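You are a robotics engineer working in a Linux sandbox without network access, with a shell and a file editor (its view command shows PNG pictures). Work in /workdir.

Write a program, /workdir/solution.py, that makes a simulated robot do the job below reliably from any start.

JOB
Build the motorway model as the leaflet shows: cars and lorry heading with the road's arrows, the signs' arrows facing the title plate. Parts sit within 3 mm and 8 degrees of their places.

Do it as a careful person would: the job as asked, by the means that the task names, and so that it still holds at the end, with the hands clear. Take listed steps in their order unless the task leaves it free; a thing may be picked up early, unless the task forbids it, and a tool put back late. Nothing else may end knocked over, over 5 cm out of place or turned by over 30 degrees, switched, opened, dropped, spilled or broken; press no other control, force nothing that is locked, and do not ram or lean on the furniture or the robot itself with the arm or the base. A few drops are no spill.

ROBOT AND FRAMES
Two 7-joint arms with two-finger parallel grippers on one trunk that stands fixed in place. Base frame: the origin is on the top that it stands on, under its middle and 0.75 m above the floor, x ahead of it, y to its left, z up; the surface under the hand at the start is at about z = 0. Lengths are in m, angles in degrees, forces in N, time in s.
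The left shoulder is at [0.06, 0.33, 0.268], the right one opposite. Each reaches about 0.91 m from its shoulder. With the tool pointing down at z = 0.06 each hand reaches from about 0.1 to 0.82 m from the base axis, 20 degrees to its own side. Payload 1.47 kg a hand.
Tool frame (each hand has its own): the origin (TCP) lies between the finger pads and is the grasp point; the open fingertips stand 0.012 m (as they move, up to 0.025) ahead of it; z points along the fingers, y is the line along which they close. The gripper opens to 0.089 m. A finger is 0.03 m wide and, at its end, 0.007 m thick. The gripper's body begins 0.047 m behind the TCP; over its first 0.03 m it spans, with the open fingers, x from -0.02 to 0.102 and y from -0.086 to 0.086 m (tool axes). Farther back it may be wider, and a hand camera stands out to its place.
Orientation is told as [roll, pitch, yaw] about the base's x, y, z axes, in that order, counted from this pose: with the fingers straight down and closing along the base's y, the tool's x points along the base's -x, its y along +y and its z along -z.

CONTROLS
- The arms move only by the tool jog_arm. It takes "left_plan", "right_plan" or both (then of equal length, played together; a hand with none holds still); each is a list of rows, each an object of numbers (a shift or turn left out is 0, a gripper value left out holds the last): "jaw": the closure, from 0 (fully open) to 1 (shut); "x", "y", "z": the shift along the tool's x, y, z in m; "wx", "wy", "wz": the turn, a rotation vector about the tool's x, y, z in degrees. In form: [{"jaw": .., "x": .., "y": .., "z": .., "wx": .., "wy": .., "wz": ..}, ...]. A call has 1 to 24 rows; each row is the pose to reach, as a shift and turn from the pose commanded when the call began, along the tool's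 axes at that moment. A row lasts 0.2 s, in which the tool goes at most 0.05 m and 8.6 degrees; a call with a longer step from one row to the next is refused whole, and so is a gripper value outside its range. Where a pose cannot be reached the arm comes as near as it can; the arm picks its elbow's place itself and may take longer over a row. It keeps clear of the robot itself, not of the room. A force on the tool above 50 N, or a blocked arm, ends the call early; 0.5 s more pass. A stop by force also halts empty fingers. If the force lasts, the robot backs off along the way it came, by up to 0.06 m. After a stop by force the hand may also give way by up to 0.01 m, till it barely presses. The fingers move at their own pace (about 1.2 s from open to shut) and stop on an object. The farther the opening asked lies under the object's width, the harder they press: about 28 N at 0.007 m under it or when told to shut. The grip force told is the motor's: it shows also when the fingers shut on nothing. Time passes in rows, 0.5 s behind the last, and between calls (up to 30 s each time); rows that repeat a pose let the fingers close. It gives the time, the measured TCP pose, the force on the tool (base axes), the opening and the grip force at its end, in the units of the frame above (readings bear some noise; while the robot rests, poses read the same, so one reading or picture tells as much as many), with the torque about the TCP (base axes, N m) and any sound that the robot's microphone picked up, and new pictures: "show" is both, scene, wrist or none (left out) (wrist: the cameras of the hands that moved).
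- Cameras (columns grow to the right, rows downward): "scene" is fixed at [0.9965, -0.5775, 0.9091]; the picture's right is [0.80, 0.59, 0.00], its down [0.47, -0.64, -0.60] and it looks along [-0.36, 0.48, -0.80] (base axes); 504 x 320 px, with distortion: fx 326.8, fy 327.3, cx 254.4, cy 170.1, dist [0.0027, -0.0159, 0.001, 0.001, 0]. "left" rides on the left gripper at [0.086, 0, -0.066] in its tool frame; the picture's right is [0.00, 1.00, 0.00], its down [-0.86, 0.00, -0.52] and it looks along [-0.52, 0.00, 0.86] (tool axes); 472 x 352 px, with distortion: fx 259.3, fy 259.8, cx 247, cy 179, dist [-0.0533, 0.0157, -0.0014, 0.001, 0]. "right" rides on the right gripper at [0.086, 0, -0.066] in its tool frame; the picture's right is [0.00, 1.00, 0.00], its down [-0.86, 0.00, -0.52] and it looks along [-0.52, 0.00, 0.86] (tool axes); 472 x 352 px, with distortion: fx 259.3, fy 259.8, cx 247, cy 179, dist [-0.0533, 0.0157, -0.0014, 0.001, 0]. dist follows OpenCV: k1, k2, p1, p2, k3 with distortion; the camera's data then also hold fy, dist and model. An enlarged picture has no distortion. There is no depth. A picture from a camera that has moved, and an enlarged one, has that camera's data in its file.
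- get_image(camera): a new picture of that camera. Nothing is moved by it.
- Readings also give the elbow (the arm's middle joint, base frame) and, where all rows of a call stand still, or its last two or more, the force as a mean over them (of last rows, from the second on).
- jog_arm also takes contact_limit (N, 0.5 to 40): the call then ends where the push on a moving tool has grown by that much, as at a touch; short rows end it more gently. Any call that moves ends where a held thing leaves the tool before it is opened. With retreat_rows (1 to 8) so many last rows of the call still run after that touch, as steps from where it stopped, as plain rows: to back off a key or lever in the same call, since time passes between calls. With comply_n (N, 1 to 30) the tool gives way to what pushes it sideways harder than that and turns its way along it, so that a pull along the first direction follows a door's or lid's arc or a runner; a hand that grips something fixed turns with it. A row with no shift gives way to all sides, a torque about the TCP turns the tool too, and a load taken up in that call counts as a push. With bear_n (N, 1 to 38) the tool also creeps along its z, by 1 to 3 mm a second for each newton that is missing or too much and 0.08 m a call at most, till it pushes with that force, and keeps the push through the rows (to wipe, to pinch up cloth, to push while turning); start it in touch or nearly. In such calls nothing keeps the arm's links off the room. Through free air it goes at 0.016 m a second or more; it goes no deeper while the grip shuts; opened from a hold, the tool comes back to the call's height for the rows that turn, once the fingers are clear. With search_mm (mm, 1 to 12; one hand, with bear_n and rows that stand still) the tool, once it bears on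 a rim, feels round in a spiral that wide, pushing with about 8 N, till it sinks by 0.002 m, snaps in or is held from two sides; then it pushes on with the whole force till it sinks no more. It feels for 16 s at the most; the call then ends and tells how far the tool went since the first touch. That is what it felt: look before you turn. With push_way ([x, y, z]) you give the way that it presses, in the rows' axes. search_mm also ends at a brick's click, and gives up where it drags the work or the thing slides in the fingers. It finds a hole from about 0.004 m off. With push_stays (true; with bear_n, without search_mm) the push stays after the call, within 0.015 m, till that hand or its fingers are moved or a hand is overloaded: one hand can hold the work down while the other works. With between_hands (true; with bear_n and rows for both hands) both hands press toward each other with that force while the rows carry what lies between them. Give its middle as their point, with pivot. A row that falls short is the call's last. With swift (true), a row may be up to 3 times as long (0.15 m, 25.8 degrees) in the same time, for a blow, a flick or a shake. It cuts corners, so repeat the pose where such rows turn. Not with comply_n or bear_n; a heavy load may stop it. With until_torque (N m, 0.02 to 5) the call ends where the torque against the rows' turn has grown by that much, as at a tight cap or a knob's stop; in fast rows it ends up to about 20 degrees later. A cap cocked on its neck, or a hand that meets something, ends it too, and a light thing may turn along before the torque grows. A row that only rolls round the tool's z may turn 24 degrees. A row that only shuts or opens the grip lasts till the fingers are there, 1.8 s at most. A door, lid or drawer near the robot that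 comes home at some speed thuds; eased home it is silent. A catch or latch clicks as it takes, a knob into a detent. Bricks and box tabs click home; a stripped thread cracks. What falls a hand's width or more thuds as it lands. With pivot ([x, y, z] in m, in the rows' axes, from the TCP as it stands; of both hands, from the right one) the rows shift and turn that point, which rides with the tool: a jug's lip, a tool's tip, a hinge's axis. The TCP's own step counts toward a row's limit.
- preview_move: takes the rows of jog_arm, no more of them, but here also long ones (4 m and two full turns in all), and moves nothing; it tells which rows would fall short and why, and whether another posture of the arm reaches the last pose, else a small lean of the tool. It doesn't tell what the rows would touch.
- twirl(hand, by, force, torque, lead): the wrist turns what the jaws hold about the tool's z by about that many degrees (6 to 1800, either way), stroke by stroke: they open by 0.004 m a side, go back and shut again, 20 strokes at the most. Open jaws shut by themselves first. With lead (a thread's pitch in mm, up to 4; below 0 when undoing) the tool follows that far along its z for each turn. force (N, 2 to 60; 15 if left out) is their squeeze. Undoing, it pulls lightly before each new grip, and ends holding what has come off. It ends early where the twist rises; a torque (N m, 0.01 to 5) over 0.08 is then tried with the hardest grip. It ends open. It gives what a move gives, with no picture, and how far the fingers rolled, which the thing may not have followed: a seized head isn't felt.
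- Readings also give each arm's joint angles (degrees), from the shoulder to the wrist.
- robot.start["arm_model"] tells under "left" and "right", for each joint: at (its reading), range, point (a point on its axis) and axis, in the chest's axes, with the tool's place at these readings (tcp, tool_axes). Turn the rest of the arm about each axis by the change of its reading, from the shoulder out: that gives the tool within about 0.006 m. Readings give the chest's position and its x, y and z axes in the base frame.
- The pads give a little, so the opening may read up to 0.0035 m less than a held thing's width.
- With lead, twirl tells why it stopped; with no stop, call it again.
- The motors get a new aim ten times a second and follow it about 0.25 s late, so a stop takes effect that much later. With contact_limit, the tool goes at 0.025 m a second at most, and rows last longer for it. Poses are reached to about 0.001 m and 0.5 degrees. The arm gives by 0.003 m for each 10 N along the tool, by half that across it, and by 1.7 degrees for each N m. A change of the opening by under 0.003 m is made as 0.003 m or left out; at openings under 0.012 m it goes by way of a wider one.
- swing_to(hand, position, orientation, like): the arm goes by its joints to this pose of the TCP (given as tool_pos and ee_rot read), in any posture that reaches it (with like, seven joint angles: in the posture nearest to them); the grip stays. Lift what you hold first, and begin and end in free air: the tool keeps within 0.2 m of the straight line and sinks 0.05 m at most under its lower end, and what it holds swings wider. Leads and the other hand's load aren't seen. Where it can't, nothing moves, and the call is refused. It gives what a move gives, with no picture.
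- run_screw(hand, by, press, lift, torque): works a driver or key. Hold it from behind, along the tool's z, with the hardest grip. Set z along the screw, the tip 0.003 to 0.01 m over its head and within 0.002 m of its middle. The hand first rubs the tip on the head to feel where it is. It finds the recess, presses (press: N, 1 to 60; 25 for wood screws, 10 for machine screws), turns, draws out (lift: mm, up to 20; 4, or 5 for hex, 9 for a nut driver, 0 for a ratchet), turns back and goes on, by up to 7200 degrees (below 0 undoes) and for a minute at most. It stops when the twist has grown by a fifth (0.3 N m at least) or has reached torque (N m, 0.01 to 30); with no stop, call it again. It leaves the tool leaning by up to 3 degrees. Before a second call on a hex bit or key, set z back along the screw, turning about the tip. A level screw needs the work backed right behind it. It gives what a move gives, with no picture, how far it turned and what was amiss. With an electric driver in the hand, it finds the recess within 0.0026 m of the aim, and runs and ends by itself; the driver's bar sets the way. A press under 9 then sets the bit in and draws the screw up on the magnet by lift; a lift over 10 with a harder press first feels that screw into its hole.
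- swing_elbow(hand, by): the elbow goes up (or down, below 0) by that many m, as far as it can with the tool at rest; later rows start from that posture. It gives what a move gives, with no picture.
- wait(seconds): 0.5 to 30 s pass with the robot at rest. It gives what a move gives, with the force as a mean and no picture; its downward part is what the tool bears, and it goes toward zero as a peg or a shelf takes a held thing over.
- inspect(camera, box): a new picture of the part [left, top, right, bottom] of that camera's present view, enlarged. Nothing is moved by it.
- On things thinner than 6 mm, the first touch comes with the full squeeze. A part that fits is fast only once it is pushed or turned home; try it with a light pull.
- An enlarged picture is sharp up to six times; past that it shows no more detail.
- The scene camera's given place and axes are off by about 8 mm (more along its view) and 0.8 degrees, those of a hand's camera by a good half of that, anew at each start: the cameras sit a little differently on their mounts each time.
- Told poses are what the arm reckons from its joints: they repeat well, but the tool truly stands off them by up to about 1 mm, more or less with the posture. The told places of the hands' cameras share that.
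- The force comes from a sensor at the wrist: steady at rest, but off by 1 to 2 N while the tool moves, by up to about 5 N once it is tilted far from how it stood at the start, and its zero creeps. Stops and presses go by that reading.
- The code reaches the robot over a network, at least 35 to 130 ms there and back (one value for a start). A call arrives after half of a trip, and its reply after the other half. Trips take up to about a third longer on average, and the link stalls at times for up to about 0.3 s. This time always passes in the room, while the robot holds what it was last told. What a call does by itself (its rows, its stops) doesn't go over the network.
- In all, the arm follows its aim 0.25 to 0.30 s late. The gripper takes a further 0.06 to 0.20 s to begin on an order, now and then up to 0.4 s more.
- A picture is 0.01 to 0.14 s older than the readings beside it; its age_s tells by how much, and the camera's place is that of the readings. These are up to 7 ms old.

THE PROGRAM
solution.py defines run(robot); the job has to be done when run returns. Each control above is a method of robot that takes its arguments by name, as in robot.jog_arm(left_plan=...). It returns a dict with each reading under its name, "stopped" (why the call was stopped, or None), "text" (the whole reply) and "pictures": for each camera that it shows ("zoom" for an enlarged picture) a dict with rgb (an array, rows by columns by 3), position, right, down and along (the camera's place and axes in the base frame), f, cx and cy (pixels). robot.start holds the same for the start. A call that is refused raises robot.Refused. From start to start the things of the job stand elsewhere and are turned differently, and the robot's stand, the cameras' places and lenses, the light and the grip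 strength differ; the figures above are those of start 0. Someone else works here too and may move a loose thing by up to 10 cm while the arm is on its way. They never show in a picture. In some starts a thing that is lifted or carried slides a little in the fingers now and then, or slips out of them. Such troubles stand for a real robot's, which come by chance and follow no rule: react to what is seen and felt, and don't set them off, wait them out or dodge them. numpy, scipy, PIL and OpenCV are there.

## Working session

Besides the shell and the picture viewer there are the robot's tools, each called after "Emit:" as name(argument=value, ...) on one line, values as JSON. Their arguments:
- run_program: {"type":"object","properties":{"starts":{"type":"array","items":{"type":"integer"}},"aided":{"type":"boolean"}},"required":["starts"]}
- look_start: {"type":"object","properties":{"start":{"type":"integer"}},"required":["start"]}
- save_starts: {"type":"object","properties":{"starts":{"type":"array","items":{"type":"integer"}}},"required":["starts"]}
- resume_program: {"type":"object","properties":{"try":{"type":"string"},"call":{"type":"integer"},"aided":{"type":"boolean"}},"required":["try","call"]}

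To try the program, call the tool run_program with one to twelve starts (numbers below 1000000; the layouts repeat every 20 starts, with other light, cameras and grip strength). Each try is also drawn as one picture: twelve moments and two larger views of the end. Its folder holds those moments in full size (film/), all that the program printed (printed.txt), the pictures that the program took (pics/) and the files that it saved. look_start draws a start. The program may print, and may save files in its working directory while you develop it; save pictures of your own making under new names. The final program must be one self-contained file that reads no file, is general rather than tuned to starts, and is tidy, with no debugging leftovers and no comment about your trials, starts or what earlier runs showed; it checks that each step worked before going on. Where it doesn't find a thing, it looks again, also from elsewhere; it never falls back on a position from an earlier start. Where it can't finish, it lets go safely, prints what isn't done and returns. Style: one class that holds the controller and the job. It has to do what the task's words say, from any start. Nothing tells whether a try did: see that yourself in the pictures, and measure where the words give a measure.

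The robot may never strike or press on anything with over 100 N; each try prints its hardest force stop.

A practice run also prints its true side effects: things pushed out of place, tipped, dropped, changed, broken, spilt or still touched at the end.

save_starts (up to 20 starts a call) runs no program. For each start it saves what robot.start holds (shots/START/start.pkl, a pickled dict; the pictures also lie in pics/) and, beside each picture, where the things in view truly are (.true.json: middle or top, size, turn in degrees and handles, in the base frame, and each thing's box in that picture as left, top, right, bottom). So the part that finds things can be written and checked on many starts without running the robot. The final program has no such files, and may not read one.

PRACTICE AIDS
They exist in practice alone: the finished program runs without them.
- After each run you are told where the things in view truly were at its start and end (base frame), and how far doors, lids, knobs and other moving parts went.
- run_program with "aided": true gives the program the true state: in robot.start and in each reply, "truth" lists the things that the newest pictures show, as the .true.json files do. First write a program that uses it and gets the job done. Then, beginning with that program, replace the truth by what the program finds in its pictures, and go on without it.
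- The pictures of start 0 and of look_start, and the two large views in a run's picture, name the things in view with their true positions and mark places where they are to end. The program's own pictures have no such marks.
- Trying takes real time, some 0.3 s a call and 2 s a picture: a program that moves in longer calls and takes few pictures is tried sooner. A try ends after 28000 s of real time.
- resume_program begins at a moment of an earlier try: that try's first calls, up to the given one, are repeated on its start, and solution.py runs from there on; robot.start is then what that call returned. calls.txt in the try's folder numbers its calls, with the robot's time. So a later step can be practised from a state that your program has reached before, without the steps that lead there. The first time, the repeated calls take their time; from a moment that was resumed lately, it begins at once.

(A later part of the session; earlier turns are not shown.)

```bash
cd /workdir && cat src/e_arms.py
```

```text
# ---------------------------------------------------------------- arms and grippers

FULL_OPENING = 0.089
PLAY = 0.011  # how much wider than a part the fingers open
STAND_OFF = 0.085  # how far ahead of the tool a part is when it is looked at before a grip
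CAMERA = np.array([0.086, 0.0, -0.066])
WRIST = (0.247, 0.076)  # how far the wrist's axis lies behind the tool's origin, and aside
ARM_LENGTH = 0.643
DOWN = turn("y", 180)
# Boxes round the gripper's body, the wrist and the camera (mm, tool axes, the half with y > 0).
BODY = [((-27, 0, -100), (27, 54, -47)), ((-40, 0, -165), (40, 55, -100)),
        ((-46, 0, -290), (46, 46, -165)), ((-62, 0, -127), (-34, 20, -83)),
        ((70, 0, -106), (114, 20, -63)), ((27, 0, -135), (90, 10, -90))]


def arm_model(start, name):
    """An arm at the start. Its camera is told to sit at the mount; the lens is the pose of the
    true camera in the told one's axes."""
    model = start["arm_model"][name]
    chest = frame(start["chest position"], np.transpose(start["chest axes"]))
    tool = chest @ frame(model["tcp"], Rotation.from_matrix(np.transpose(model["tool_axes"])).as_matrix())
    return Record(name=name, zero=np.radians(model["at"]), limits=np.radians(model["range"]).T,
                  points=carry(chest, np.array(model["point"])),
                  axes=unit(np.array(model["axis"]) @ chest[:3, :3].T), tool=tool,
                  mount=inverse(tool) @ camera_pose(start["pictures"][name]), lens=np.eye(4),
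                  load=None, parked=False, failures=[])


def forward(arm, joints):
    """For rows of joint angles: the tool's pose, and a point and the axis of each joint."""
    turns = ((joints - arm.zero)[..., None] * arm.axes).reshape(-1, 3)
    turns = Rotation.from_rotvec(turns).as_matrix().reshape(-1, 7, 3, 3)
    axes, place = np.tile(np.eye(3), (len(joints), 1, 1)), np.zeros(3)
    points, directions = [], []
    for k in range(7):
        points.append(axes @ arm.points[k] + place), directions.append(axes @ arm.axes[k])
        axes = axes @ turns[:, k]
        place = points[-1] - axes @ arm.points[k]
    return frame(place, axes) @ arm.tool, np.stack(points, 1), np.stack(directions, 1)


def reach(arm, tools, near=None):
    """Joint angles for tool poses, elbow up, and the strain of each posture (infinite where
    the pose is out of reach). The search sets out from the joints near, if they are given."""
    if near is None:
        x, y = (tools[:, :3, 3] - 0.2 * tools[:, :3, 2] - arm.points[0]).T[:2]
        joints = np.tile([0, 0.3, 0, 1.5, 0, 1.2, 0], (len(tools), 1))
        joints[:, 0] = np.arctan2(y, x) * arm.axes[0, 2]
        roll = inverse(forward(arm, joints)[0]) @ tools
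        joints[:, 6] = (np.arctan2(roll[:, 1, 0] - roll[:, 0, 1], roll[:, 0, 0] + roll[:, 1, 1])
                        * (arm.axes[6] @ arm.tool[:3, 2]))
    else:
        joints = np.array(np.broadcast_to(near, (len(tools), 7)))
    for _ in range(12):
        now, points, axes = forward(arm, joints)
        error = np.c_[tools[:, :3, 3] - now[:, :3, 3],
                      0.15 * np.cross(now[:, :3, :3], tools[:, :3, :3], axis=1).sum(2)]
        slopes = np.concatenate([np.cross(axes, now[:, None, :3, 3] - points), 0.3 * axes], 2)
        slopes[:, 2] = 0
        square = slopes.swapaxes(1, 2) @ slopes
        step = (slopes @ np.linalg.solve(square + 1e-4 * np.eye(6), error[..., None]))[..., 0]
        joints += step / np.maximum(np.abs(step).max(1, keepdims=True) / 0.5, 1)
        joints[:, 3] = np.maximum(joints[:, 3], np.radians(30))
    if near is None:
        joints = (joints + np.pi) % (2 * np.pi) - np.pi
    spare = np.minimum(joints - arm.limits[0], arm.limits[1] - joints).min(1)
    agility = np.sqrt(np.abs(np.linalg.eigvalsh(square)[:, 0]))
    strain = 0.5 * shortfall(spare / np.radians(20)) + 0.3 * shortfall(agility / 0.06)
    return joints, np.where((np.linalg.norm(error, axis=1) < MM) & (spare > 0), strain, np.inf)


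def links(arm, joints):
    """Points along the middle of the upper arm and the forearm."""
    points = forward(arm, joints)[1]
    return np.concatenate([np.linspace(points[:, 1], points[:, 2], 9, axis=1)[:, 2:],
                           np.linspace(points[:, 3], points[:, 4], 9, axis=1)], 1)


def shortfall(share):
    """The cost of having only this share of the room that is wished."""
    return (1 / np.clip(share, 0.05, 1) - 1) ** 2


def fingertip(opening):
    """How far the fingertips stand ahead of the tool's origin."""
    return np.sqrt(0.055 ** 2 - (opening / 2 - 0.009) ** 2) - 0.0297


def finger_boxes(opening):
    """Boxes round one finger, from its pad back to its knuckle."""
    half, tip = opening / 2 / MM, fingertip(opening) / MM
    knuckle = 38 + 55 * np.sin(np.arcsin((half - 9) / 55) + 0.54)
    return np.array([((-16, half, tip - 41), (16, half + 7, tip)),
                     ((-9, half, tip - 41), (9, half + 13, tip - 9)),
                     ((-15, half, tip - 75), (15, half + 18, tip - 39)),
                     ((-8, half, tip - 75), (8, half + 33, tip - 46)),
                     ((-8, half, -90), (8, knuckle, tip - 57))]) * MM


def gripper(shut, opened=0.0, drawn_back=0.0):
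    """Boxes round the half of the gripper with y > 0, as it opens and then draws back."""
    one, two = finger_boxes(shut), finger_boxes(max(opened, shut))
    fingers = np.stack([np.minimum(one, two)[:, 0], np.maximum(one, two)[:, 1]], 1)
    boxes = np.concatenate([fingers, np.array(BODY) * MM])
    boxes[:, 0, 2] -= drawn_back
    return boxes


def lattice(boxes):
    """Points on the gripper's boxes and on their mirror images."""
    points = np.concatenate([
        list(product(*[np.linspace(a, b, 2 + int((b - a) / step)) for a, b in box.T]))
        for box, step in zip(boxes, [0.02] + [0.06] * len(boxes))])
    return np.concatenate([points, points * [1, -1, 1]])


def gripper_gap(points, boxes):
    """The distance of points, in tool axes, from the gripper."""
    return box_gap(np.where([False, True, False], np.abs(points), points), boxes)


@lru_cache(None)
def fingers(millimetres):
    """The shape of both fingers at this opening, as far as they block the camera."""
    return build([block("dark", x, sorted(side * y), z) for side in (1, -1)
                  for x, y, z in finger_boxes(millimetres * MM).swapaxes(1, 2) / MM], (), 10, 20)


def grips_of(kind):
    """For each pair of faces of a kind of part: its width, how far the fingers open for it, the
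    tool's poses in the part's axes and the cost of each."""
    if kind.grips is None:
        kind.grips = []
        for hold in kind.holds:
            width = hold[1] * MM
            opened = max(width + PLAY, 0.016)
            poses, costs = map(np.concatenate, zip(*[
                grips_at(kind.shape, hold, opened, tilt, flip)
                for tilt, flip in product(range(-180, 180, 15), (0, 180))]))
            kind.grips += [Record(width=width, opened=opened, poses=turned @ poses, costs=costs)
                           for turned in kind.turns[:(kind.folds + 1) // 2]]
    return kind.grips


def grips_at(shape, hold, opened, tilt, flip):
    """Grips from one direction; they cost more as the pads get less of the faces, or get them
    off balance."""
    name, width, one, two, extra = hold
    axis = "xyz".index(name)
    face = np.array(list(product(*[np.linspace(a, b, 2 + int((b - a) / 2.5)) for a, b in (one, two)])))
    face = np.insert(face, axis, width / 2 if name == "z" else 0, 1)
    across = {"x": turn("z", 90), "y": np.eye(4), "z": turn("x", 90)}[name]
    axes = (across @ turn("y", 180 + tilt) @ turn("z", flip))[:3, :3]
    x, _, z = ((face - face.mean(0)) @ axes).T
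    steps = int((x.max() + 10) / 6)
    aside, depth = np.array(list(product(
        np.arange(-steps, steps + 1) * 6.0,
        np.arange(z.min() + 2.5, z.max() + 13, max(1.5, z.max() / 6))))).T
    bite = np.minimum(15 - np.abs(x - aside[:, None]), depth[:, None] - z)
    touch = (bite > 0) & (depth[:, None] - z < 40)
    count = np.maximum(touch.sum(1), 1)
    most = len(face) * min(1, 30 / (one[1] - one[0])) * min(1, 40 / (two[1] - two[0]))
    lever = np.linalg.norm(touch @ face[:, :2] / count[:, None], axis=1)
    cost = (extra + 1.2 * np.maximum(1 - count / most, 0) + (lever / 20) ** 2
            + (3.5 / np.maximum((bite * touch).max(1), 0.1)) ** 2
            + 0.3 * ((touch @ x / count - aside) / 15) ** 2 + 0.004 * np.abs(depth))
    places = (face.mean(0) + np.outer(aside, axes[:, 0]) + np.outer(depth, axes[:, 2])) * MM
    cheap = cost < extra + 4
    poses = frame(places[cheap] - fingertip(width * MM) * axes[:, 2], axes)
    cloud = carry(inverse(poses), shape.cloud[::len(shape.cloud) // 300 + 1])
    free = ((gripper_gap(cloud - 2 * MM * UP, gripper((width + 2) * MM, opened)).min(1) > 0)
            & (gripper_gap(cloud, gripper(opened, opened, STAND_OFF)).min(1) > 2 * MM))
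    return poses[free], cost[cheap][free]


def rough_cost(arm, shape, poses, grips, easy_tilt):
    """A first cost of each grip on a part at each of some poses: the tool's tilt, and infinite
    where the fingers would be in the floor or the wrist too far from the shoulder."""
    upward = np.einsum("pi,gij->pgj", poses[:, 2], grips.poses)
    tilt = np.degrees(np.arccos(np.clip(-upward[..., 2], -1, 1)))
    lowest = (upward[..., 3] + fingertip(grips.width) * upward[..., 2]
              - 0.016 * np.abs(upward[..., 0]) - grips.opened / 2 * np.abs(upward[..., 1]))
    floor = carry(poses, shape.corners)[..., 2].min(1, keepdims=True)
    span = (carry(inverse(poses), arm.points[:1])
            - grips.poses[:, :3, 3] + WRIST[0] * grips.poses[:, :3, 2])
    along = (span * grips.poses[:, :3, 2]).sum(-1)
    across = np.sqrt(np.maximum((span ** 2).sum(-1) - along ** 2, 0)) - WRIST[1]
    possible = (tilt < 75) & (lowest > floor + 0.7 * MM) & (np.hypot(along, across) < ARM_LENGTH)
    return np.where(possible, (tilt / easy_tilt) ** 2, np.inf)


def viewpoints(targets, distance, slants, step=15):
    """Tool poses from which the camera has one of the targets in the middle of its picture."""
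    sights = turn("z", np.arange(0, 360, step))[:, None] @ DOWN @ turn("y", 28 - np.array(slants))
    middle = shift(*CAMERA) @ turn("y", -28) @ shift(z=distance)
    poses = frame(np.reshape(targets, (-1, 1, 3))) @ sights.reshape(-1, 4, 4) @ frame(-middle[:3, 3])
    return poses.reshape(-1, 4, 4)


def in_survey_view(points):
    """Whether points, in the camera's axes, lie well within a survey picture and clear of the
    open fingers."""
    x, y = np.moveaxis(points[..., :2] / np.maximum(points[..., 2:], MM), -1, 0)
    return (np.abs(x) < 0.6) & (np.abs(y) < 0.44) & ((y < 0.1) | (np.abs(x) < 0.35 + y / 3))


def in_steps(start, poses, length=0.04, degrees=8):
    """The way from a pose through some others, in steps short enough for a row."""
    steps = []
    for pose in poses:
        distance, angle = apart(start, pose)
        count = int(max(distance / length, angle / degrees)) + 1
        steps += list(nudged(start, np.outer(np.arange(1, count + 1) / count, offset(start, pose))))
        start = pose
    return np.array(steps)
```

```bash
cd /workdir && sed -n 1,400p src/f_builder.py
```

```text
# ---------------------------------------------------------------- the job

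MAT_TOP, BASE_TOP = 0.006, 0.022
OVER_PARTS, OVER_ALL = 0.11, 0.31  # heights that clear any loose part, and anything on the bench
FOUND, CERTAIN = 0.36, 0.47  # scores at which a fit is believed, and believed without a search
SEARCH_STEP = 0.004
SEARCH_REACH = (0.12, 0.3, 2.0, 2.0)  # how far from its last place a lost part is sought, in turn
TRIES = 12  # moves that one place may take
PRESS = 25.0
LEAFLET_BULK = np.array([[(-0.212, 0.0, -0.15), (0.212, 0.304, 0.0)]])  # the board and its stand
OPEN_BENCH = np.array([[(-0.2, -0.48, -1.0), (0.42, 0.48, 1.0)]])  # round the mat, in its axes


class Builder:
    """The two arms, what is known about the bench, and the job.

    A step that goes wrong raises InterruptedError and is planned afresh from what is then seen;
    RuntimeError ends the job."""

    def __init__(self, robot):
        self.robot = robot
        self.arms = [arm_model(robot.start, name) for name in HANDS]
        self.read(robot.start)
        kinds = kit()
        self.places = [Record(name=name, pose=shift(x * MM, y * MM, z * MM) @ turn("z", angle),
                              part=None, tries=0) for step in STEPS for name, x, y, z, angle in step]
        self.parts = [Record(name=place.name, kind=kinds[place.name], shape=kinds[place.name].shape,
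                             pose=None, last=None, place=None, sure=False, since=0, searches=2,
                             stagings=0) for place in self.places]
        self.base = Record(shape=model_base([]), rest=shift(z=BASE_TOP), pose=None,
                           pegged=model_base(base_pegs()), pegs=build(base_pegs()))
        self.mat = Record(shape=work_mat(), rest=shift(z=MAT_TOP), pose=None)
        self.leaflet = Record(shape=leaflet(), pose=None)
        self.leaflet.rest = turn("z", 90) @ resting(self.leaflet.shape, turn("x", 60))
        self.covariance = np.kron(np.eye(3), doubt(6, 0.6))  # of the base and the two lenses
        self.views, self.pictures = [], 0
        self.lowest = OVER_ALL

    def run(self):
        try:
            self.get_bearings()
            while place := self.next_place():
                place.tries += 1
                if place.tries > TRIES:
                    raise RuntimeError(f"the {place.name} does not get to its place")
                self.attempt(self.work_on, place)
        except RuntimeError as trouble:
            print("Giving up:", trouble)
        self.finish()

    def attempt(self, step, *arguments):
        try:
            step(*arguments)
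            return True
        except (InterruptedError, self.robot.Refused) as trouble:
            print("Setback:", trouble)
            return False

    def insist(self, step, *arguments):
        if not any(self.attempt(step, *arguments) for _ in range(4)):
            raise RuntimeError(f"cannot {step.__name__.replace('_', ' ')}")

    def next_place(self):
        """The first empty place; the finished model is looked over before there is none."""
        if all(place.part for place in self.places):
            self.insist(self.look_model_over)
        return next((place for place in self.places if not place.part), None)

    def work_on(self, place):
        """One move towards filling a place."""
        if not self.holder():
            self.find_missing(place)
            for part in self.loose():
                if part.name == place.name and not part.sure:
                    self.identify(part)
        move = self.plan(place)
        if not move.arm:
            if self.holder():
                self.put_aside(self.holder())
            raise InterruptedError(f"no way to bring a {place.name}")
        if not move.arm.load:
            self.pick(move)
        self.deliver(move)

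    def finish(self):
        """Lets go of what is held, clears the hands and tells what is not done."""
        if self.holder():
            self.attempt(self.put_aside, self.holder())
        for arm in self.arms:
            self.attempt(self.park, arm)
        empty = [place.name for place in self.places if not place.part]
        print("Not in place: " + ", ".join(empty) if empty else "The model is built.")

    # ------------------------------------------------------------ what is known

    def holder(self):
        return next((arm for arm in self.arms if arm.load), None)

    def standing(self, but=None):
        return [part for part in self.parts if part.pose is not None and part is not but]

    def loose(self):
        return [part for part in self.standing() if not part.place]

    def missing(self):
        return [part for part in self.parts
                if part.pose is None and all(arm.load is not part for arm in self.arms)]

    def take_off_map(self, part):
        """Notes that a part is no longer where it stood."""
        if part.place:
            part.place.part, part.place = None, None
        part.last, part.pose, part.searches = part.pose, None, 0

    def set_base(self, pose):
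        """Notes where the base is, and so the parts on it."""
        for part in self.standing():
            if part.place:
                part.pose = pose @ inverse(self.base.pose) @ part.pose
        self.base.pose = pose

    def floor(self, points):
        """The height of the base, the mat or the bench under each point."""
        height = np.zeros(points.shape[:-1])
        for thing in (self.mat, self.base):
            over = np.abs(carry(inverse(thing.pose), points)[..., :2]) < thing.shape.size[:2] / 2
            height[over.all(-1)] = thing.rest[2, 3]
        return height

    # ------------------------------------------------------------ moving

    def read(self, reply):
        for arm in self.arms:
            reading = {key[len(arm.name) + 1:]: value for key, value in reply.items()
                       if key.startswith(arm.name)}
            turned = Rotation.from_euler("xyz", reading["ee_rot"], degrees=True).as_matrix()
            arm.pose = frame(reading["tool_pos"], turned) @ DOWN
            arm.joints, arm.opening = np.radians(reading["joint angles"]), reading["grip_width"]
            arm.force = np.array(reading["ft_force"])
        return reply["stopped"]

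    def play(self, arm, rows, **options):
        return self.read(self.robot.jog_arm(**{arm.name + "_plan": rows}, **options))

    def jog(self, arm, poses, **options):
        """Leads the tool through some poses; tells why it was stopped, if it was."""
        steps = in_steps(arm.pose, poses)
        for first in range(0, len(steps), 23):
            rows = offset(arm.pose, steps[first:first + 23]) * np.repeat([1, 180 / np.pi], 3)
            stopped = self.play(arm, [dict(zip(("x", "y", "z", "wx", "wy", "wz"), row))
                                      for row in rows.tolist()], **options)
            if stopped:
                return stopped
        return None

    def swing(self, arm, way):
        """Follows rows of joint angles; tells why it was stopped, if it was."""
        tools = forward(arm, way)[0]
        turned = Rotation.from_matrix((tools[-1] @ DOWN)[:3, :3]).as_euler("xyz", degrees=True)
        try:
            return self.read(self.robot.swing_to(
                hand=arm.name, position=tools[-1, :3, 3].tolist(), orientation=turned.tolist(),
                like=np.degrees(way[-1]).tolist()))
        except self.robot.Refused:
            return self.jog(arm, tools)

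    def open_to(self, arm, opening):
        if abs(arm.opening - opening) > 3 * MM:
            self.play(arm, [{"jaw": float(np.clip(1 - opening / FULL_OPENING, 0, 1))}])

    def room(self, arm, tools, joints, boxes, wish, but=None):
        """The share of the wished distance from all things that the arm keeps at each pose. The
        load counts unless it is the part to leave out."""
        points = carry(tools, lattice(boxes))
        load = arm.load and arm.load is not but and carry(tools @ arm.held, arm.load.shape.cloud[::4])
        solid_points = points if isinstance(load, (bool, type(None))) else np.concatenate([points, load], 1)
        gaps = [box_gap(carry(inverse(thing.pose), solid_points), thing.shape.box)
                for thing in (self.mat, self.base)]
        share = np.min(gaps + [solid_points[..., 2]], axis=(0, 2)) / (wish - 5 * MM)
        if self.leaflet.pose is not None:
            back = inverse(self.leaflet.pose)
            gap = np.minimum(box_gap(carry(back, solid_points), LEAFLET_BULK).min(1),
                             box_gap(carry(back, links(arm, joints)), LEAFLET_BULK).min(1) - 0.045)
            share = np.minimum(share, gap / (wish + 0.02))
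        things = [(part.shape, part.pose) for part in self.standing(but)]
        for shape, pose in things + [(self.base.pegs, self.base.pose)]:
            seen = inverse(tools) @ pose
            near = gripper_gap(middle_of(shape, seen), boxes) < np.linalg.norm(shape.size) / 2 + wish
            if near.any():
                gap = gripper_gap(carry(seen[near], shape.cloud), boxes).min(1)
                share[near] = np.minimum(share[near], gap / wish)
            if solid_points is not points:
                share = np.minimum(share, box_gap(carry(inverse(pose), load), shape.box).min(1) / wish)
        return share

    def straying(self, tools, boxes):
        """How far the gripper gets from the mat while it is low, to where other things may stand."""
        points = carry(tools, lattice(boxes[5:])[::3])
        beyond = box_gap(carry(inverse(self.mat.pose), points), OPEN_BENCH)
        return np.minimum(beyond, np.maximum(OVER_ALL - points[..., 2], 0)).max(1)

    def hardship(self, arm, tools, boxes, wish, but=None, back=0.0):
        """The cost of each tool pose, infinite if it cannot be taken or drawn back from so far,
        and its joint angles."""
        joints, cost = reach(arm, tools)
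        if back:
            drawn, strain = reach(arm, tools @ shift(z=-back), joints)
            cost += 0.5 * strain + np.abs(drawn - joints)[:, 4] ** 2 * 8
        for failed in arm.failures:
            distance, angle = apart(failed, tools)
            cost += 4 * np.exp(-(distance / 0.12) ** 2 - (angle / 25) ** 2)
        fine = np.flatnonzero(np.isfinite(cost))
        if len(fine):
            share = self.room(arm, tools[fine], joints[fine], boxes, wish, but)
            cost[fine] += (np.where(share > 0.25, shortfall(share), np.inf)
                           + (self.straying(tools[fine], boxes) / 0.06) ** 2)
        return cost, joints

    def ascent(self, arm, pose, joints, level):
        """The best way from a pose up to where all that the arm carries is above a level: straight
        up, or bending in towards the shoulder."""
        boxes = gripper(arm.opening)
        points = np.concatenate([lattice(boxes)] + [carry(arm.held, arm.load.shape.corners)
                                                    for _ in [0] if arm.load])
        rise = max(level - carry(pose, points)[:, 2].min(), 0)
        inward = unit((arm.points[0] - pose[:3, 3]) * [1, 1, 0])
        done = np.linspace(0, 1, 3 + int(rise / 0.03))[1:, None]
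        best = Record(cost=np.inf)
        for pull in (0, 0.06, 0.14, 0.24):
            if best.cost > 6 * pull:
                tools = frame(rise * UP * done * (2 - done) + pull * inward * done ** 2) @ pose
                way, strain = reach(arm, tools, joints)
                share = self.room(arm, tools, way, boxes, 0.01)
                cost = (6 * pull + strain.max() ** 0.5 + shortfall(share).mean()
                        + 2 * np.abs(way - joints)[:, 4].max() ** 2)
                if cost < best.cost:
                    best = Record(cost=cost, tools=tools[:len(tools) * (rise + pull > 0.004)], joints=way[-1])
        return best

    def route(self, arm, goal):
        """The lowest good way to a pose: an ascent, a swing of the joints and a descent."""
        joints, boxes = reach(arm, goal[None])[0][0], gripper(arm.opening)
        allowed = self.straying(np.array([arm.pose, goal]), boxes).max() + 0.02
        best = Record(cost=np.inf)
        for level in np.arange(self.lowest, 0.42, 0.055):
            if best.cost > 8 * level:
                up, down = self.ascent(arm, arm.pose, arm.joints, level), self.ascent(arm, goal, joints, level)
                if up.cost + down.cost < best.cost:
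                    way = np.linspace(up.joints, down.joints,
                                      3 + int(np.abs(up.joints - down.joints).max() / 0.1))
                    tools = forward(arm, way)[0]
                    share = self.room(arm, tools, way, boxes, 0.03).min()
                    cost = (8 * level + up.cost + down.cost + 5 * shortfall(share)
                            + (max(self.straying(tools, boxes).max() - allowed, 0) / 0.02) ** 2)
                    if cost < best.cost and share > 0.4:
                        best = Record(cost=cost, up=up.tools, way=way, down=down.tools)
        return best

    def travel(self, arm, goal):
        """Takes the tool to a pose, clear of everything and with the other arm out of the way."""
        for other in self.arms:
            if other is not arm:
                self.park(other)
        arm.parked = False
        self.move_to(arm, goal)

    def move_to(self, arm, goal):
        route = self.route(arm, goal)
        stopped = "no free way"
        if np.isfinite(route.cost):
            stopped = self.jog(arm, route.up) if len(route.up) else None
            if not stopped and len(route.up) and np.abs(arm.joints - route.way[0]).max() > 0.3:
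                return self.move_to(arm, goal)
            for way in np.array_split(route.way, 1 + int(np.ptp(route.way[:, 0]) / 1.3)):
                stopped = stopped or self.swing(arm, way)
            if len(route.down):
                stopped = stopped or self.jog(arm, [*route.down[-2::-1], goal])
        distance, angle = apart(arm.pose, goal)
        if stopped or distance > 0.008 or angle > 4:
            if arm.load:
                self.check_load(arm, self.picture(arm))
            arm.failures.append(goal)
            raise InterruptedError(f"the {arm.name} arm did not get there: {stopped or 'it fell short'}")

    def park(self, arm):
        if not arm.parked:
            place = arm.points[0] + (0.2, 0.22 * np.sign(arm.points[0, 1]), 0.16)
            tools = frame(place) @ turn("z", np.arange(0, 360, 15)) @ DOWN
            self.move_to(arm, tools[self.effort(arm, tools).argmin()])
            arm.parked = True

    def effort(self, arm, tools):
        """The cost of going to each of some poses in free air."""
        cost, joints = self.hardship(arm, tools, gripper(arm.opening), 0.03)
        cost[tools[:, 2, 3] < self.lowest + 0.02] = np.inf
        return cost + 0.2 * np.abs(joints - arm.joints).max(1) + arm.parked

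    # ------------------------------------------------------------ looking

    def picture(self, arm, zoom=1.0):
        """A view from the hand's camera, once the arm is at rest."""
        self.read(self.robot.wait(seconds=0.5))
        middle = np.array(self.robot.start["pictures"][arm.name]["rgb"].shape[1::-1]) / 2
        box = np.r_[middle - middle / zoom, middle + middle / zoom].tolist()
        reply = (self.robot.inspect(camera=arm.name, box=box) if zoom > 1 else
                 self.robot.get_image(camera=arm.name))
        view = develop(reply["pictures"]["zoom" if zoom > 1 else arm.name])
        view.pose, view.arm, view.number = view.told @ arm.lens, arm, self.pictures
        arm.pose = view.told @ inverse(arm.mount)
        view.blockers = [(fingers(round(arm.opening / MM)), arm.pose)]
        if arm.load:
            view.blockers.append((arm.load.shape, arm.pose @ arm.held))
        for older in self.views:
            older.maps.clear()
        self.views, self.pictures = self.views[-35:] + [view], self.pictures + 1
        return view

    def staged(self, view, but=None):
        """The view with all that is known to stand in it, but one thing."""
        things = [thing for thing in (self.leaflet, *self.standing())
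                  if thing is not but and thing.pose is not None]
        blockers = view.blockers + [(thing.shape, thing.pose) for thing in things]
        return Record(**{**vars(view), "blockers": blockers, "clear": None})

    def look(self, arms, tools, costs, zoom):
        """A view from the cheapest of some tool poses."""
        cheap = np.argsort(costs)[:400]
        totals = np.array([costs[cheap] + self.effort(arm, tools[cheap]) for arm in arms])
        if not np.isfinite(totals.min()):
            raise InterruptedError("no place to look from")
        which, best = np.unravel_index(totals.argmin(), totals.shape)
        self.travel(arms[which], tools[cheap[best]])
        return self.picture(arms[which], zoom)

    def get_bearings(self):
        """Finds the base, the mat and the leaflet, and how the cameras sit on the hands."""
        self.insist(self.scan_scene)
        self.insist(self.find_leaflet)
        for arm in sorted(self.arms, key=lambda arm: np.linalg.norm(arm.points[0] - self.base.pose[:3, 3])):
            for _ in range(4):
                self.insist(self.sight_base, arm)
        found = best_fit(self.leaflet.shape, [self.leaflet.pose], self.views, (10, 10, 2), (0.2, 0.2, 3), (6, 4, 2))
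        self.leaflet.pose = levelled(self.leaflet, found.pose)

    def scan_scene(self):
        """Rough places of the base and the mat from the scene camera."""
        picture = (self.robot.get_image(camera="scene") if self.pictures else self.robot.start)["pictures"]
        views, self.pictures = [develop(picture["scene"])], self.pictures + 1
        found = seek(self.base, 180, grid((0.52, 0, 0), (0.25, 0.6), 0.008), views, 0.008)
        if found.score < 0.25:
            raise InterruptedError("the scene camera does not show the base")
        self.base.pose = levelled(self.base, found.pose)
        middle = self.base.pose[:3, 3] * [1, 1, 0]
        found = seek(self.mat, 180, grid(middle, 0.15, 0.012), views, 0.012)
        self.mat.pose = levelled(self.mat, found.pose)
        if self.mat.pose[0, 0] < 0:
            self.mat.pose = self.mat.pose @ turn("z", 180)

    def find_leaflet(self):
        """Looks from high up for the leaflet, which stands behind the mat and faces it."""
        behind = (self.mat.pose @ shift(x=-0.3))[:3, 3] * [1, 1, 0]
        tools = viewpoints(behind + 0.13 * UP, 0.42, (20, 30, 40))
        view = self.look(self.arms, tools, 3 * tools[:, 0, 0] ** 3 * -1 + self.likeness(tools), 1.0)
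        facing = Record(shape=self.leaflet.shape,
                        rest=turn("z", heading(self.mat.pose) - 30) @ self.leaflet.rest)
        found = seek(facing, 60, grid(behind, (0.12, 0.25), 0.01), [view], 0.01)
        if found.score < 0.25:
            raise InterruptedError("the leaflet is not to be seen")
        self.leaflet.pose, self.lowest = levelled(self.leaflet, found.pose), OVER_PARTS

    def likeness(self, tools):
        """A cost for seeing much the same as in the last few views."""
        cost = np.zeros(len(tools))
        for view in self.views[-3:]:
            distance, angle = apart(view.told @ inverse(view.arm.mount), tools)
            cost += 3 * np.maximum(1 - angle / 110, 0) * (distance < 0.4)
        return cost

    def sight_base(self, arm):
        """Finds the base in a new view, and learns from it how the camera sits."""
        if not arm.load:
            self.open_to(arm, FULL_OPENING)
        middle = self.base.pose[:3, 3]
        tools = np.concatenate([viewpoints(middle, distance, (0, 15, 30, 45)) for distance in (0.28, 0.38)])
        costs = self.likeness(tools) + 10 * np.linalg.norm(tools[:, :3, 3] - middle, axis=1)
        view = self.look([arm], tools, costs, 1.0)
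        views = [self.staged(view)]
        rough = seek(self.base, 180, grid(middle * [1, 1, 0], 0.13, 0.007), views, 0.007)
        fits = [best_fit(self.base.pegged, [rough.pose @ turn("z", angle)], views, 5, 1, (3, 2, 1, 0.5, 0.4))
                for angle in (0, 180)]
        found = max(fits, key=lambda found: appraise(self.base.pegs, found.pose, views).edges)
        if found.support < 0.35:
            raise InterruptedError("the base is not to be seen")
        self.calibrate(view, found)

    def calibrate(self, view, found):
        """Updates the poses of the base and the lenses by a sighting, as a Kalman filter does."""
        lever = adjoint(inverse(found.pose) @ view.pose)
```

```bash
cd /workdir && sed -n 400,800p src/f_builder.py
```

```text
        lever = adjoint(inverse(found.pose) @ view.pose)
        slope = np.hstack([np.eye(6)] + [-lever * (arm is view.arm) for arm in self.arms])
        noise = np.linalg.inv(found.weights + np.eye(6)) + lever @ doubt(0.5, 0.05) @ lever.T
        error = offset(self.base.pose, found.pose)
        spread = slope @ self.covariance @ slope.T + noise
        if error @ np.linalg.solve(spread, error) > 60 or self.covariance[2, 2] > MM ** 2:
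            self.set_base(levelled(self.base, found.pose))
            self.covariance[:6], self.covariance[:, :6] = 0, 0
            self.covariance[:6, :6] = doubt((30, 30, 0.2), (0.02, 0.02, 5))
            error, spread = offset(self.base.pose, found.pose), slope @ self.covariance @ slope.T + noise
        gain = np.linalg.solve(spread, slope @ self.covariance).T
        self.covariance -= gain @ spread @ gain.T
        steps = (gain @ error).reshape(3, 6)
        self.set_base(nudged(self.base.pose, steps[0]))
        for arm, step in zip(self.arms, steps[1:]):
            arm.lens = nudged(arm.lens, step)
        for view in self.views:
            view.pose = view.told @ view.arm.lens

    def bench_spots(self, parts, step):
        """Points on the floor where some missing parts may be."""
        spots = carry(self.mat.pose, grid((-0.05, 0, 0), (0.29, 0.66), step))
        spots[:, 2] = self.floor(spots)
        likely = np.zeros(len(spots), bool)
        for part in parts:
            if part.last is None:
                likely |= spots[:, 2] < BASE_TOP
            else:
                distance = np.linalg.norm(spots[:, :2] - middle_of(part.shape, part.last)[:2], axis=1)
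                likely |= distance < SEARCH_REACH[part.searches]
        return spots[likely & (box_gap(carry(inverse(self.leaflet.pose), spots), LEAFLET_BULK) > 0)]

    def survey(self, spots):
        """Views that show each spot, and those near the mat twice, as far as the arms get them."""
        first, looks = self.pictures, np.zeros(len(spots), int)
        near = box_gap(carry(inverse(self.mat.pose), spots), self.mat.shape.box) < 0.09
        for arm in sorted(self.arms, key=lambda arm: arm.parked):
            own = spots[:, 1] * arm.points[0, 1] >= 0
            if own.sum() < 0.25 * len(spots) and len(spots) < 200 or not own.any():
                continue
            self.open_to(arm, FULL_OPENING)
            targets = spots[own][np.unique(np.floor(spots[own] / 0.07), axis=0, return_index=True)[1]]
            tools = viewpoints(targets, 0.35, (0, 14, 28), 30)
            costs, joints = self.hardship(arm, tools, gripper(FULL_OPENING), 0.04)
            tools, joints, costs = (values[np.isfinite(costs)] for values in (tools, joints, costs))
            shown = in_survey_view(carry(inverse(tools @ arm.mount), spots))
            while len(tools):
                gains = shown @ (own * ((looks == 0) * (1.5 + 1.5 * near) + (looks == 1) * near))
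                best = np.argmax(gains / (2 + costs + 0.2 * np.abs(joints - arm.joints).max(1)))
                if gains[best] < min(30, 0.4 * own.sum()):
                    break
                if self.attempt(self.travel, arm, tools[best]):
                    looks += sees(self.staged(self.picture(arm, 1.3)), spots + 0.02 * UP, 20)[0]
                shown[apart(tools[best], tools)[0] < 0.05] = False
        return [view for view in self.views if view.number >= first]

    def find_missing(self, place):
        """Searches ever more widely for parts that are not on the map."""
        if all(part.name != place.name for part in self.loose()):
            for part in self.missing():
                part.searches = min(part.searches, len(SEARCH_REACH) - 1)
        while parts := [part for part in self.missing() if part.searches < len(SEARCH_REACH)]:
            views = self.survey(self.bench_spots(parts, 0.03))
            if all(part.last is None for part in self.parts):
                views = self.views
                guesses = [self.mat.pose @ shift(y=y) for y in (0, 0.04, -0.04)]
                found = best_fit(self.mat.shape, guesses, [self.staged(view) for view in views],
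                                 (30, 30, 1), (0.1, 0.1, 4), (16, 10, 6, 3, 1.5))
                self.mat.pose = levelled(self.mat, found.pose)
            self.find(parts, views)
            for part in parts:
                part.searches += part.pose is None

    def find(self, parts, views):
        """Puts those of the missing parts on the map that the views show."""
        bare = [Record(**{**vars(view), "clear": None, "blockers": view.blockers + [
            (self.leaflet.shape, self.leaflet.pose)]}) for view in views]
        finds = []
        for name in dict.fromkeys(part.name for part in parts):
            wanted = [part for part in parts if part.name == name]
            part, spots = wanted[0], self.bench_spots(wanted, SEARCH_STEP)
            for other in self.standing():
                spots = spots[box_gap(carry(inverse(other.pose), spots), other.shape.box) > 3 * MM]
            proposals = [proposal for rest, sweep in zip(part.kind.rests, part.kind.sweeps)
                         for proposal in propose(part.shape, rest, sweep,
                                                 sift(part.shape, rest, spots, bare, SEARCH_STEP),
                                                 bare, SEARCH_STEP)]
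            for _, pose in sorted(proposals, key=lambda proposal: -proposal[0])[:6 + 4 * len(wanted)]:
                finds.append((self.refine(part, [pose], self.showing(part, pose, bare)), wanted))
        for found, wanted in sorted(finds, key=lambda find: -find[0].score):
            part = next((part for part in wanted if part.pose is None), None)
            if (part and found.score > FOUND - 0.04 * max(part.searches - 2, 0) and found.share > 0.4
                    and all(overlap(part.shape, found.pose, other.shape, other.pose) < 0.1
                            and overlap(other.shape, other.pose, part.shape, found.pose) < 0.1
                            for other in self.standing())):
                part.pose, part.sure, part.since = found.pose, False, views[0].number

    def showing(self, part, pose, views):
        """The views that have a part at this pose near their camera and in their picture."""
        middle = middle_of(part.shape, pose)
        distances = [np.linalg.norm(view.pose[:3, 3] - middle) for view in views]
        near = [views[k] for k in np.argsort(distances) if distances[k] < 0.55 and in_picture(
            views[k], project(views[k], carry(inverse(views[k].pose), middle[None]))[0], 0).all()]
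        return near[:4]

    def refine(self, part, guesses, views):
        """The best fit of a part near some guesses; if it stands upright, it stands on its floor."""
        found = best_fit(part.shape, guesses, views, (4, 4, 1.5), (5, 5, 10), (3, 2, 1.2, 0.7, 0.5))
        floors = self.floor(carry(found.pose, part.shape.corners))
        if (np.ptp(floors) == 0 and floors[0] < BASE_TOP and found.pose[2, 2] > np.cos(np.radians(5))
                and abs(found.pose[2, 3] - floors[0]) < 3 * MM):
            upright = levelled(Record(rest=shift(z=floors[0])), found.pose)
            found = best_fit(part.shape, [upright], views, (4, 4, 0.3), (0.3, 0.3, 10), (1.5, 0.8, 0.5))
        return found

    def recheck(self, part, view):
        """Finds a loose part anew in a close view, and raises an error if it is not where it was."""
        about = frame(middle_of(part.shape, part.pose))
        tilts = [np.eye(4)] + [turn(axis, angle) for axis in "xy" for angle in (12, -12)]
        found = self.refine(part, [about @ tilt @ inverse(about) @ part.pose for tilt in tilts],
                            [self.staged(view, part)])
        before, sure = part.pose, part.sure
        if found.score > CERTAIN:
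            part.pose = found.pose
        else:
            self.take_off_map(part)
            self.find([part], [view])
            if part.pose is None and found.score > FOUND:
                part.pose = found.pose
        distance, angle = apart(before @ part.kind.turns, before if part.pose is None else part.pose)
        if part.pose is None or distance.min() > 0.012 or angle.min() > 35:
            raise InterruptedError(f"the {part.name} is not where it was")
        part.pose, part.sure = part.pose @ inverse(part.kind.turns[angle.argmin()]), sure

    def review(self, view, but=None):
        """Takes parts off the map that the view should show well and does not."""
        for part in self.standing(but):
            if np.linalg.norm(middle_of(part.shape, part.pose) - view.pose[:3, 3]) < 0.36:
                found = best_fit(part.shape, [part.pose], [self.staged(view, part)], 2, 3, (2, 1, 0.6))
                if found.share > 0.75 and found.score < 0.17:
                    print(f"A {part.name} has left its place.")
                    self.take_off_map(part)

    def identify(self, part):
        """Settles which way round a part lies, where its outline leaves that open."""
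        for looks in range(4):
            views = [self.staged(view, part) for view in self.showing(
                part, part.pose, [view for view in self.views if view.number >= part.since])]
            ways = [self.refine(part, [part.pose @ way], views) for way in part.kind.alike]
            ways.sort(key=lambda way: -way.score - 0.03 * way.pose[2, 2])
            if part.kind.mark:
                marks = [mark_contrast(part.kind, way.pose, views) for way in ways]
                ways = ([way for way, mark in zip(ways, marks) if mark and mark > 0.22]
                        or [way for way, mark in zip(ways, marks) if mark is None] or ways)
            ways = [way for way in ways if way.score > ways[0].score - 0.09]
            if len(ways) == 1 or looks == 3:
                break
            normal = part.kind.mark.normal if part.kind.mark else np.eye(3)[0]
            normals = np.array([way.pose[:3, :3] @ normal for way in ways])
            middle = middle_of(part.shape, part.pose)
            tools = np.concatenate([viewpoints(middle, distance, (10, 35, 50)) for distance in (0.2, 0.27)])
            eyes = (tools @ shift(*CAMERA))[:, :3, 3]
            facing = (unit(eyes - middle) @ normals.T).max(1)
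            clear = unblocked(eyes, middle, self.staged(self.views[-1], part).blockers[1:])
            costs = np.where(clear & (facing > 0.45), 4 * (1 - facing) + self.likeness(tools) / 3, np.inf)
            if not self.attempt(self.look, self.arms, tools, costs, 1.5):
                break
            self.recheck(part, self.views[-1])
        if part.kind.mark and len(ways) > 1:
            ways.sort(key=lambda way: -way.pose[2, 2])
        part.pose, part.sure = ways[0].pose, True

    def look_model_over(self):
        """Sees that every part is still in its place."""
        for side in (1, -1):
            tools = viewpoints(self.base.pose[:3, 3] + 0.03 * UP, 0.3, (15, 30, 45))
            self.review(self.look(self.arms, tools, -2 * side * tools[:, :3, 0] @ self.base.pose[:3, 1], 1.0))

    # ------------------------------------------------------------ planning

    def best_move(self, arm, part, goals, surcharges, limit=np.inf):
        """The cheapest way for an arm to bring a part to one of some poses, if it costs less
        than the limit."""
        best = Record(cost=limit, arm=None)
        holding = arm.load is part
        for grips in [arm.grips] if holding else grips_of(part.kind):
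            boxes = gripper(grips.width, grips.opened, STAND_OFF)
            picks = grips.costs + (0 if holding else
                                   rough_cost(arm, part.shape, part.pose[None], grips, 40)[0] + arm.parked)
            puts = rough_cost(arm, part.shape, goals, grips, 30) + surcharges[:, None]
            rough = picks + puts.min(0)
            for batch in np.array_split(np.argsort(rough)[:1500], 15):
                batch = batch[rough[batch] < best.cost]
                if not len(batch):
                    break
                cost, joints = np.zeros(1), arm.joints[None]
                if not holding:
                    cost, joints = self.hardship(arm, part.pose @ grips.poses[batch], boxes, 0.008, part, 0.07)
                totals = puts[:, batch] + picks[batch] + cost + 0.08 * np.abs(joints - arm.joints).max(1)
                pairs = np.argsort(totals, axis=None)[:200]
                goal, grip = np.unravel_index(pairs[totals.flat[pairs] < best.cost], totals.shape)
                if len(goal):
                    cost, final = self.hardship(arm, goals[goal] @ grips.poses[batch[grip]], boxes, 0.008, part, 0.07)
                    cost += totals[goal, grip] + 0.08 * np.abs(final - joints[grip]).max(1)
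                    k = cost.argmin()
                    if cost[k] < best.cost:
                        best = Record(cost=cost[k], arm=arm, part=part, goal=goals[goal[k]], place=None,
                                      grip=grips.poses[batch[grip[k]]], width=grips.width, opened=grips.opened)
        return best

    def plan(self, place):
        """The move of a part to its place; or to a better place to take it from; or of a part
        that is in the way."""
        holder = self.holder()
        arms = [holder] if holder else self.arms
        parts = [holder.load] if holder else [part for part in self.loose() if part.name == place.name]
        best = Record(cost=np.inf, arm=None)
        for part, arm in product(parts, arms):
            if part.name == place.name:
                goals = self.base.pose @ place.pose @ part.kind.turns
                move = self.best_move(arm, part, goals, np.zeros(len(goals)), best.cost)
                if move.arm:
                    best, best.place = move, place
        for part in parts:
            if best.cost > 6 + 10 * part.stagings:
                move = self.plan_rest(arms, part, best.cost, 4 + 10 * part.stagings)
                best = move if move.arm else best
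        if parts and not best.arm and not holder:
            for other in sorted(self.loose(), key=lambda other: apart(other.pose, parts[0].pose)[0]):
                if not best.arm and not other.stagings and apart(other.pose, parts[0].pose)[0] < 0.2:
                    best = self.plan_rest(arms, other)
        return best

    def free_spots(self, arm, part):
        """The three best spots on the mat for an arm to put a part down, with their costs."""
        radius = np.linalg.norm(part.shape.size[:2]) / 2
        spots = carry(self.mat.pose, grid(0, self.mat.shape.size[:2] / 2 - min(radius + 0.01, 0.05), 0.02))
        gap = np.min([box_gap(carry(inverse(thing.pose), spots + 0.01 * UP), thing.shape.box)
                      for thing in (self.base, *self.standing(part))], axis=0)
        costs = np.where(gap > radius + 0.008, 3 * shortfall(gap / (radius + 0.045)), np.inf)
        builder = min(self.arms, key=lambda arm: np.linalg.norm(arm.points[0] - self.base.pose[:3, 3]))
        for shoulder in (arm.points[0], builder.points[0]):
            costs += ((np.linalg.norm((spots - shoulder)[:, :2], axis=1) - 0.48) / 0.2) ** 4
        for _ in range(3):
            best = costs.argmin()
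            yield spots[best], costs[best]
            costs[np.linalg.norm(spots - spots[best], axis=1) < 0.06] = np.inf

    def plan_rest(self, arms, part, limit=np.inf, surcharge=0.0):
        """The cheapest move of a part to a free spot, best of all upright."""
        rests = np.array(part.kind.rests + part.kind.leans)
        worse = np.array([0.0] + [8.0] * (len(part.kind.rests) - 1) + [2.0] * len(part.kind.leans))
        rests = (turn("z", np.arange(0, 360, 30))[:, None] @ rests).reshape(-1, 4, 4)
        best = Record(cost=limit, arm=None)
        for arm in arms:
            for spot, cost in self.free_spots(arm, part):
                move = self.best_move(arm, part, frame(spot) @ rests,
                                      np.tile(worse, 12) + cost + surcharge, best.cost)
                best = move if move.arm else best
        return best

    # ------------------------------------------------------------ handling

    def stand_off(self, part, grip):
        """The grip, drawn back to where the camera has a good view of the part."""
        return grip @ shift(z=middle_of(part.shape, inverse(grip))[2] - STAND_OFF)

    def pick(self, move):
        arm, part = move.arm, move.part
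        self.open_to(arm, move.opened)
        self.travel(arm, part.pose @ self.stand_off(part, move.grip))
        view = self.picture(arm, 1.25)
        self.recheck(part, view)
        self.review(view, part)
        above, tool = part.pose @ self.stand_off(part, move.grip), part.pose @ move.grip
        boxes = gripper(move.width, move.opened, STAND_OFF)
        if self.hardship(arm, tool[None], boxes, 0.008, part)[0][0] > move.cost + 2:
            raise InterruptedError(f"the {part.name} needs another grip")
        stopped = self.jog(arm, [above, tool], contact_limit=6)
        if not stopped:
            self.play(arm, [{"jaw": 1.0}])
        if stopped or not -4.5 * MM < arm.opening - move.width < 3 * MM:
            trouble = stopped or f"the fingers shut to {arm.opening / MM:.0f} mm"
            arm.failures.append(tool)
            self.open_to(arm, max(move.opened, arm.opening + 0.006 * (not stopped)))
            self.jog(arm, [above])
            self.recheck(part, self.picture(arm, 1.25))
            raise InterruptedError(f"no grip on the {part.name}: {trouble}")
        arm.load, arm.held = part, inverse(move.grip)
        arm.grips = Record(width=move.width, opened=move.opened, poses=move.grip[None], costs=np.zeros(1))
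        self.take_off_map(part)

    def check_load(self, arm, view):
        """Sees how the part sits in the fingers, and raises an error if it has left them."""
        part = arm.load
        views = [Record(**{**vars(view), "blockers": view.blockers[:1]})]
        firm = best_fit(part.shape, [arm.pose @ arm.held], views, (1, 0.7, 0.7), (0.7, 1.2, 0.7),
                        (1.5, 1, 0.6, 0.4, 0.3), arm.pose)
        pads = shift(z=fingertip(arm.grips.width) - 0.008)
        slides = [shift(x, 0, z) @ pads @ turn("y", angle) @ inverse(pads)
                  for x, z, angle in product((0, 0.005, -0.005), (0, 0.005), (0, 10, -10))]
        slid = best_fit(part.shape, [arm.pose @ slide @ arm.held for slide in slides], views,
                        (4, 0.7, 4), (0.7, 8, 0.7), (2.5, 1.5, 1, 0.6, 0.4, 0.3), arm.pose)
        found = slid if slid.score > firm.score + 0.04 else firm
        if arm.opening < arm.grips.width - 5 * MM or found.score < 0.2 and arm.opening < 5 * MM:
            arm.load, part.last = None, arm.pose @ arm.held
            raise InterruptedError(f"the {part.name} has slipped out of the fingers")
        arm.held = inverse(arm.pose) @ found.pose
        arm.grips.poses = inverse(arm.held)[None]
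        view.blockers[1:] = [(part.shape, found.pose)]

    def check_base(self, view):
        """The base's pose in a close view; if it has been moved, it is sought and an error raised."""
        found = best_fit(self.base.pegged, [self.base.pose], [self.staged(view)], (2, 2, 0.6),
                         (0.1, 0.1, 0.5), (2.5, 1.5, 0.8, 0.5, 0.3))
        if found.support < 0.35:
            self.sight_base(view.arm)
            raise InterruptedError("the base was not where it had been")
        self.set_base(levelled(self.base, found.pose))
        return found.pose

    def deliver(self, move):
        """Brings the held part to the goal of a move and lets it go there."""
        arm, part, goal = move.arm, move.part, move.goal
        above = shift(z=part.kind.peg_height + 0.012)
        on_base = inverse(self.base.pose) @ goal
        self.travel(arm, above @ goal @ inverse(arm.held))
        for _ in range(3):
            view = self.picture(arm)
            self.check_load(arm, view)
            if move.place:
                goal = self.check_base(view) @ on_base
            tool = goal @ inverse(arm.held)
            distance, angle = apart(arm.pose, above @ tool)
            if distance < 0.004 and angle < 3:
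                break
            boxes = gripper(arm.grips.width, arm.grips.opened, STAND_OFF)
            if np.isinf(self.hardship(arm, tool[None], boxes, 0.008, part)[0][0]):
                raise InterruptedError(f"the {part.name} has slid too far in the fingers")
            self.jog(arm, [above @ tool])
        if move.place:
            self.seat(arm, tool)
        else:
            part.stagings += 1
            self.jog(arm, [shift(z=0.008) @ tool, shift(z=-0.003) @ tool], contact_limit=4)
        self.let_go(arm)
        view = self.picture(arm, 1.25)
        if move.place:
            self.check_seat(part, move.place, goal, view)
        else:
            if 0.5 < goal[2, 2] < 0.99:
                part.pose, part.sure = levelled(Record(rest=shift(z=MAT_TOP)), goal), False
            self.recheck(part, view)
        self.review(view, part)

    def seat(self, arm, tool):
        """Puts the held part on its peg and presses it home."""
        height = arm.load.kind.peg_height
        self.jog(arm, [shift(z=height + 0.003) @ tool])
        self.read(self.robot.wait(seconds=0.5))
        self.jog(arm, [shift(z=height) @ tool, tool], contact_limit=4)
        down = (-UP @ arm.pose[:3, :3]).tolist()
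        if arm.pose[2, 3] - tool[2, 3] > height - 1.5 * MM:
            self.play(arm, [{}] * 4, bear_n=PRESS, search_mm=4, push_way=down)
        else:
            self.play(arm, [{}] * 8, bear_n=PRESS, push_way=down)

    def let_go(self, arm):
        part = arm.load
        self.open_to(arm, arm.grips.opened)
        part.pose, part.since, arm.load = arm.pose @ arm.held, self.pictures, None
        self.jog(arm, [part.pose @ self.stand_off(part, inverse(arm.held))])

    def put_aside(self, arm):
        """Sets the held part down on a free spot, just as it hangs."""
        part, (spot, _) = arm.load, next(self.free_spots(arm, arm.load))
        turned = turn("z", np.arange(0, 360, 15)) @ frame(axes=(arm.pose @ arm.held)[:3, :3])
        tools = np.array([frame(spot) @ resting(part.shape, way) for way in turned]) @ inverse(arm.held)
        high = shift(z=OVER_PARTS + 0.02) @ tools
        best = self.effort(arm, high).argmin()
        self.travel(arm, high[best])
        self.jog(arm, [shift(z=-0.003) @ tools[best]], contact_limit=4)
        self.let_go(arm)
        self.take_off_map(part)

    def check_seat(self, part, place, goal, view):
        """Sees that a part sits in its place, and raises an error if it does not."""
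        found = best_fit(part.shape, [goal, part.pose], [self.staged(view, part)], (1.5, 1.5, 3), 3,
                         (2, 1.2, 0.7, 0.4, 0.3))
        distance, angle = apart(goal, found.pose)
        if found.score < FOUND or distance > 1.6 * MM or angle > 5:
            self.recheck(part, view)
            raise InterruptedError(f"the {part.name} sits {distance / MM:.1f} mm and {angle:.0f} degrees off")
        part.pose, part.place, place.part = goal, place, part
        print(f"The {part.name} is in place.")


def run(robot):
    Builder(robot).run()
```

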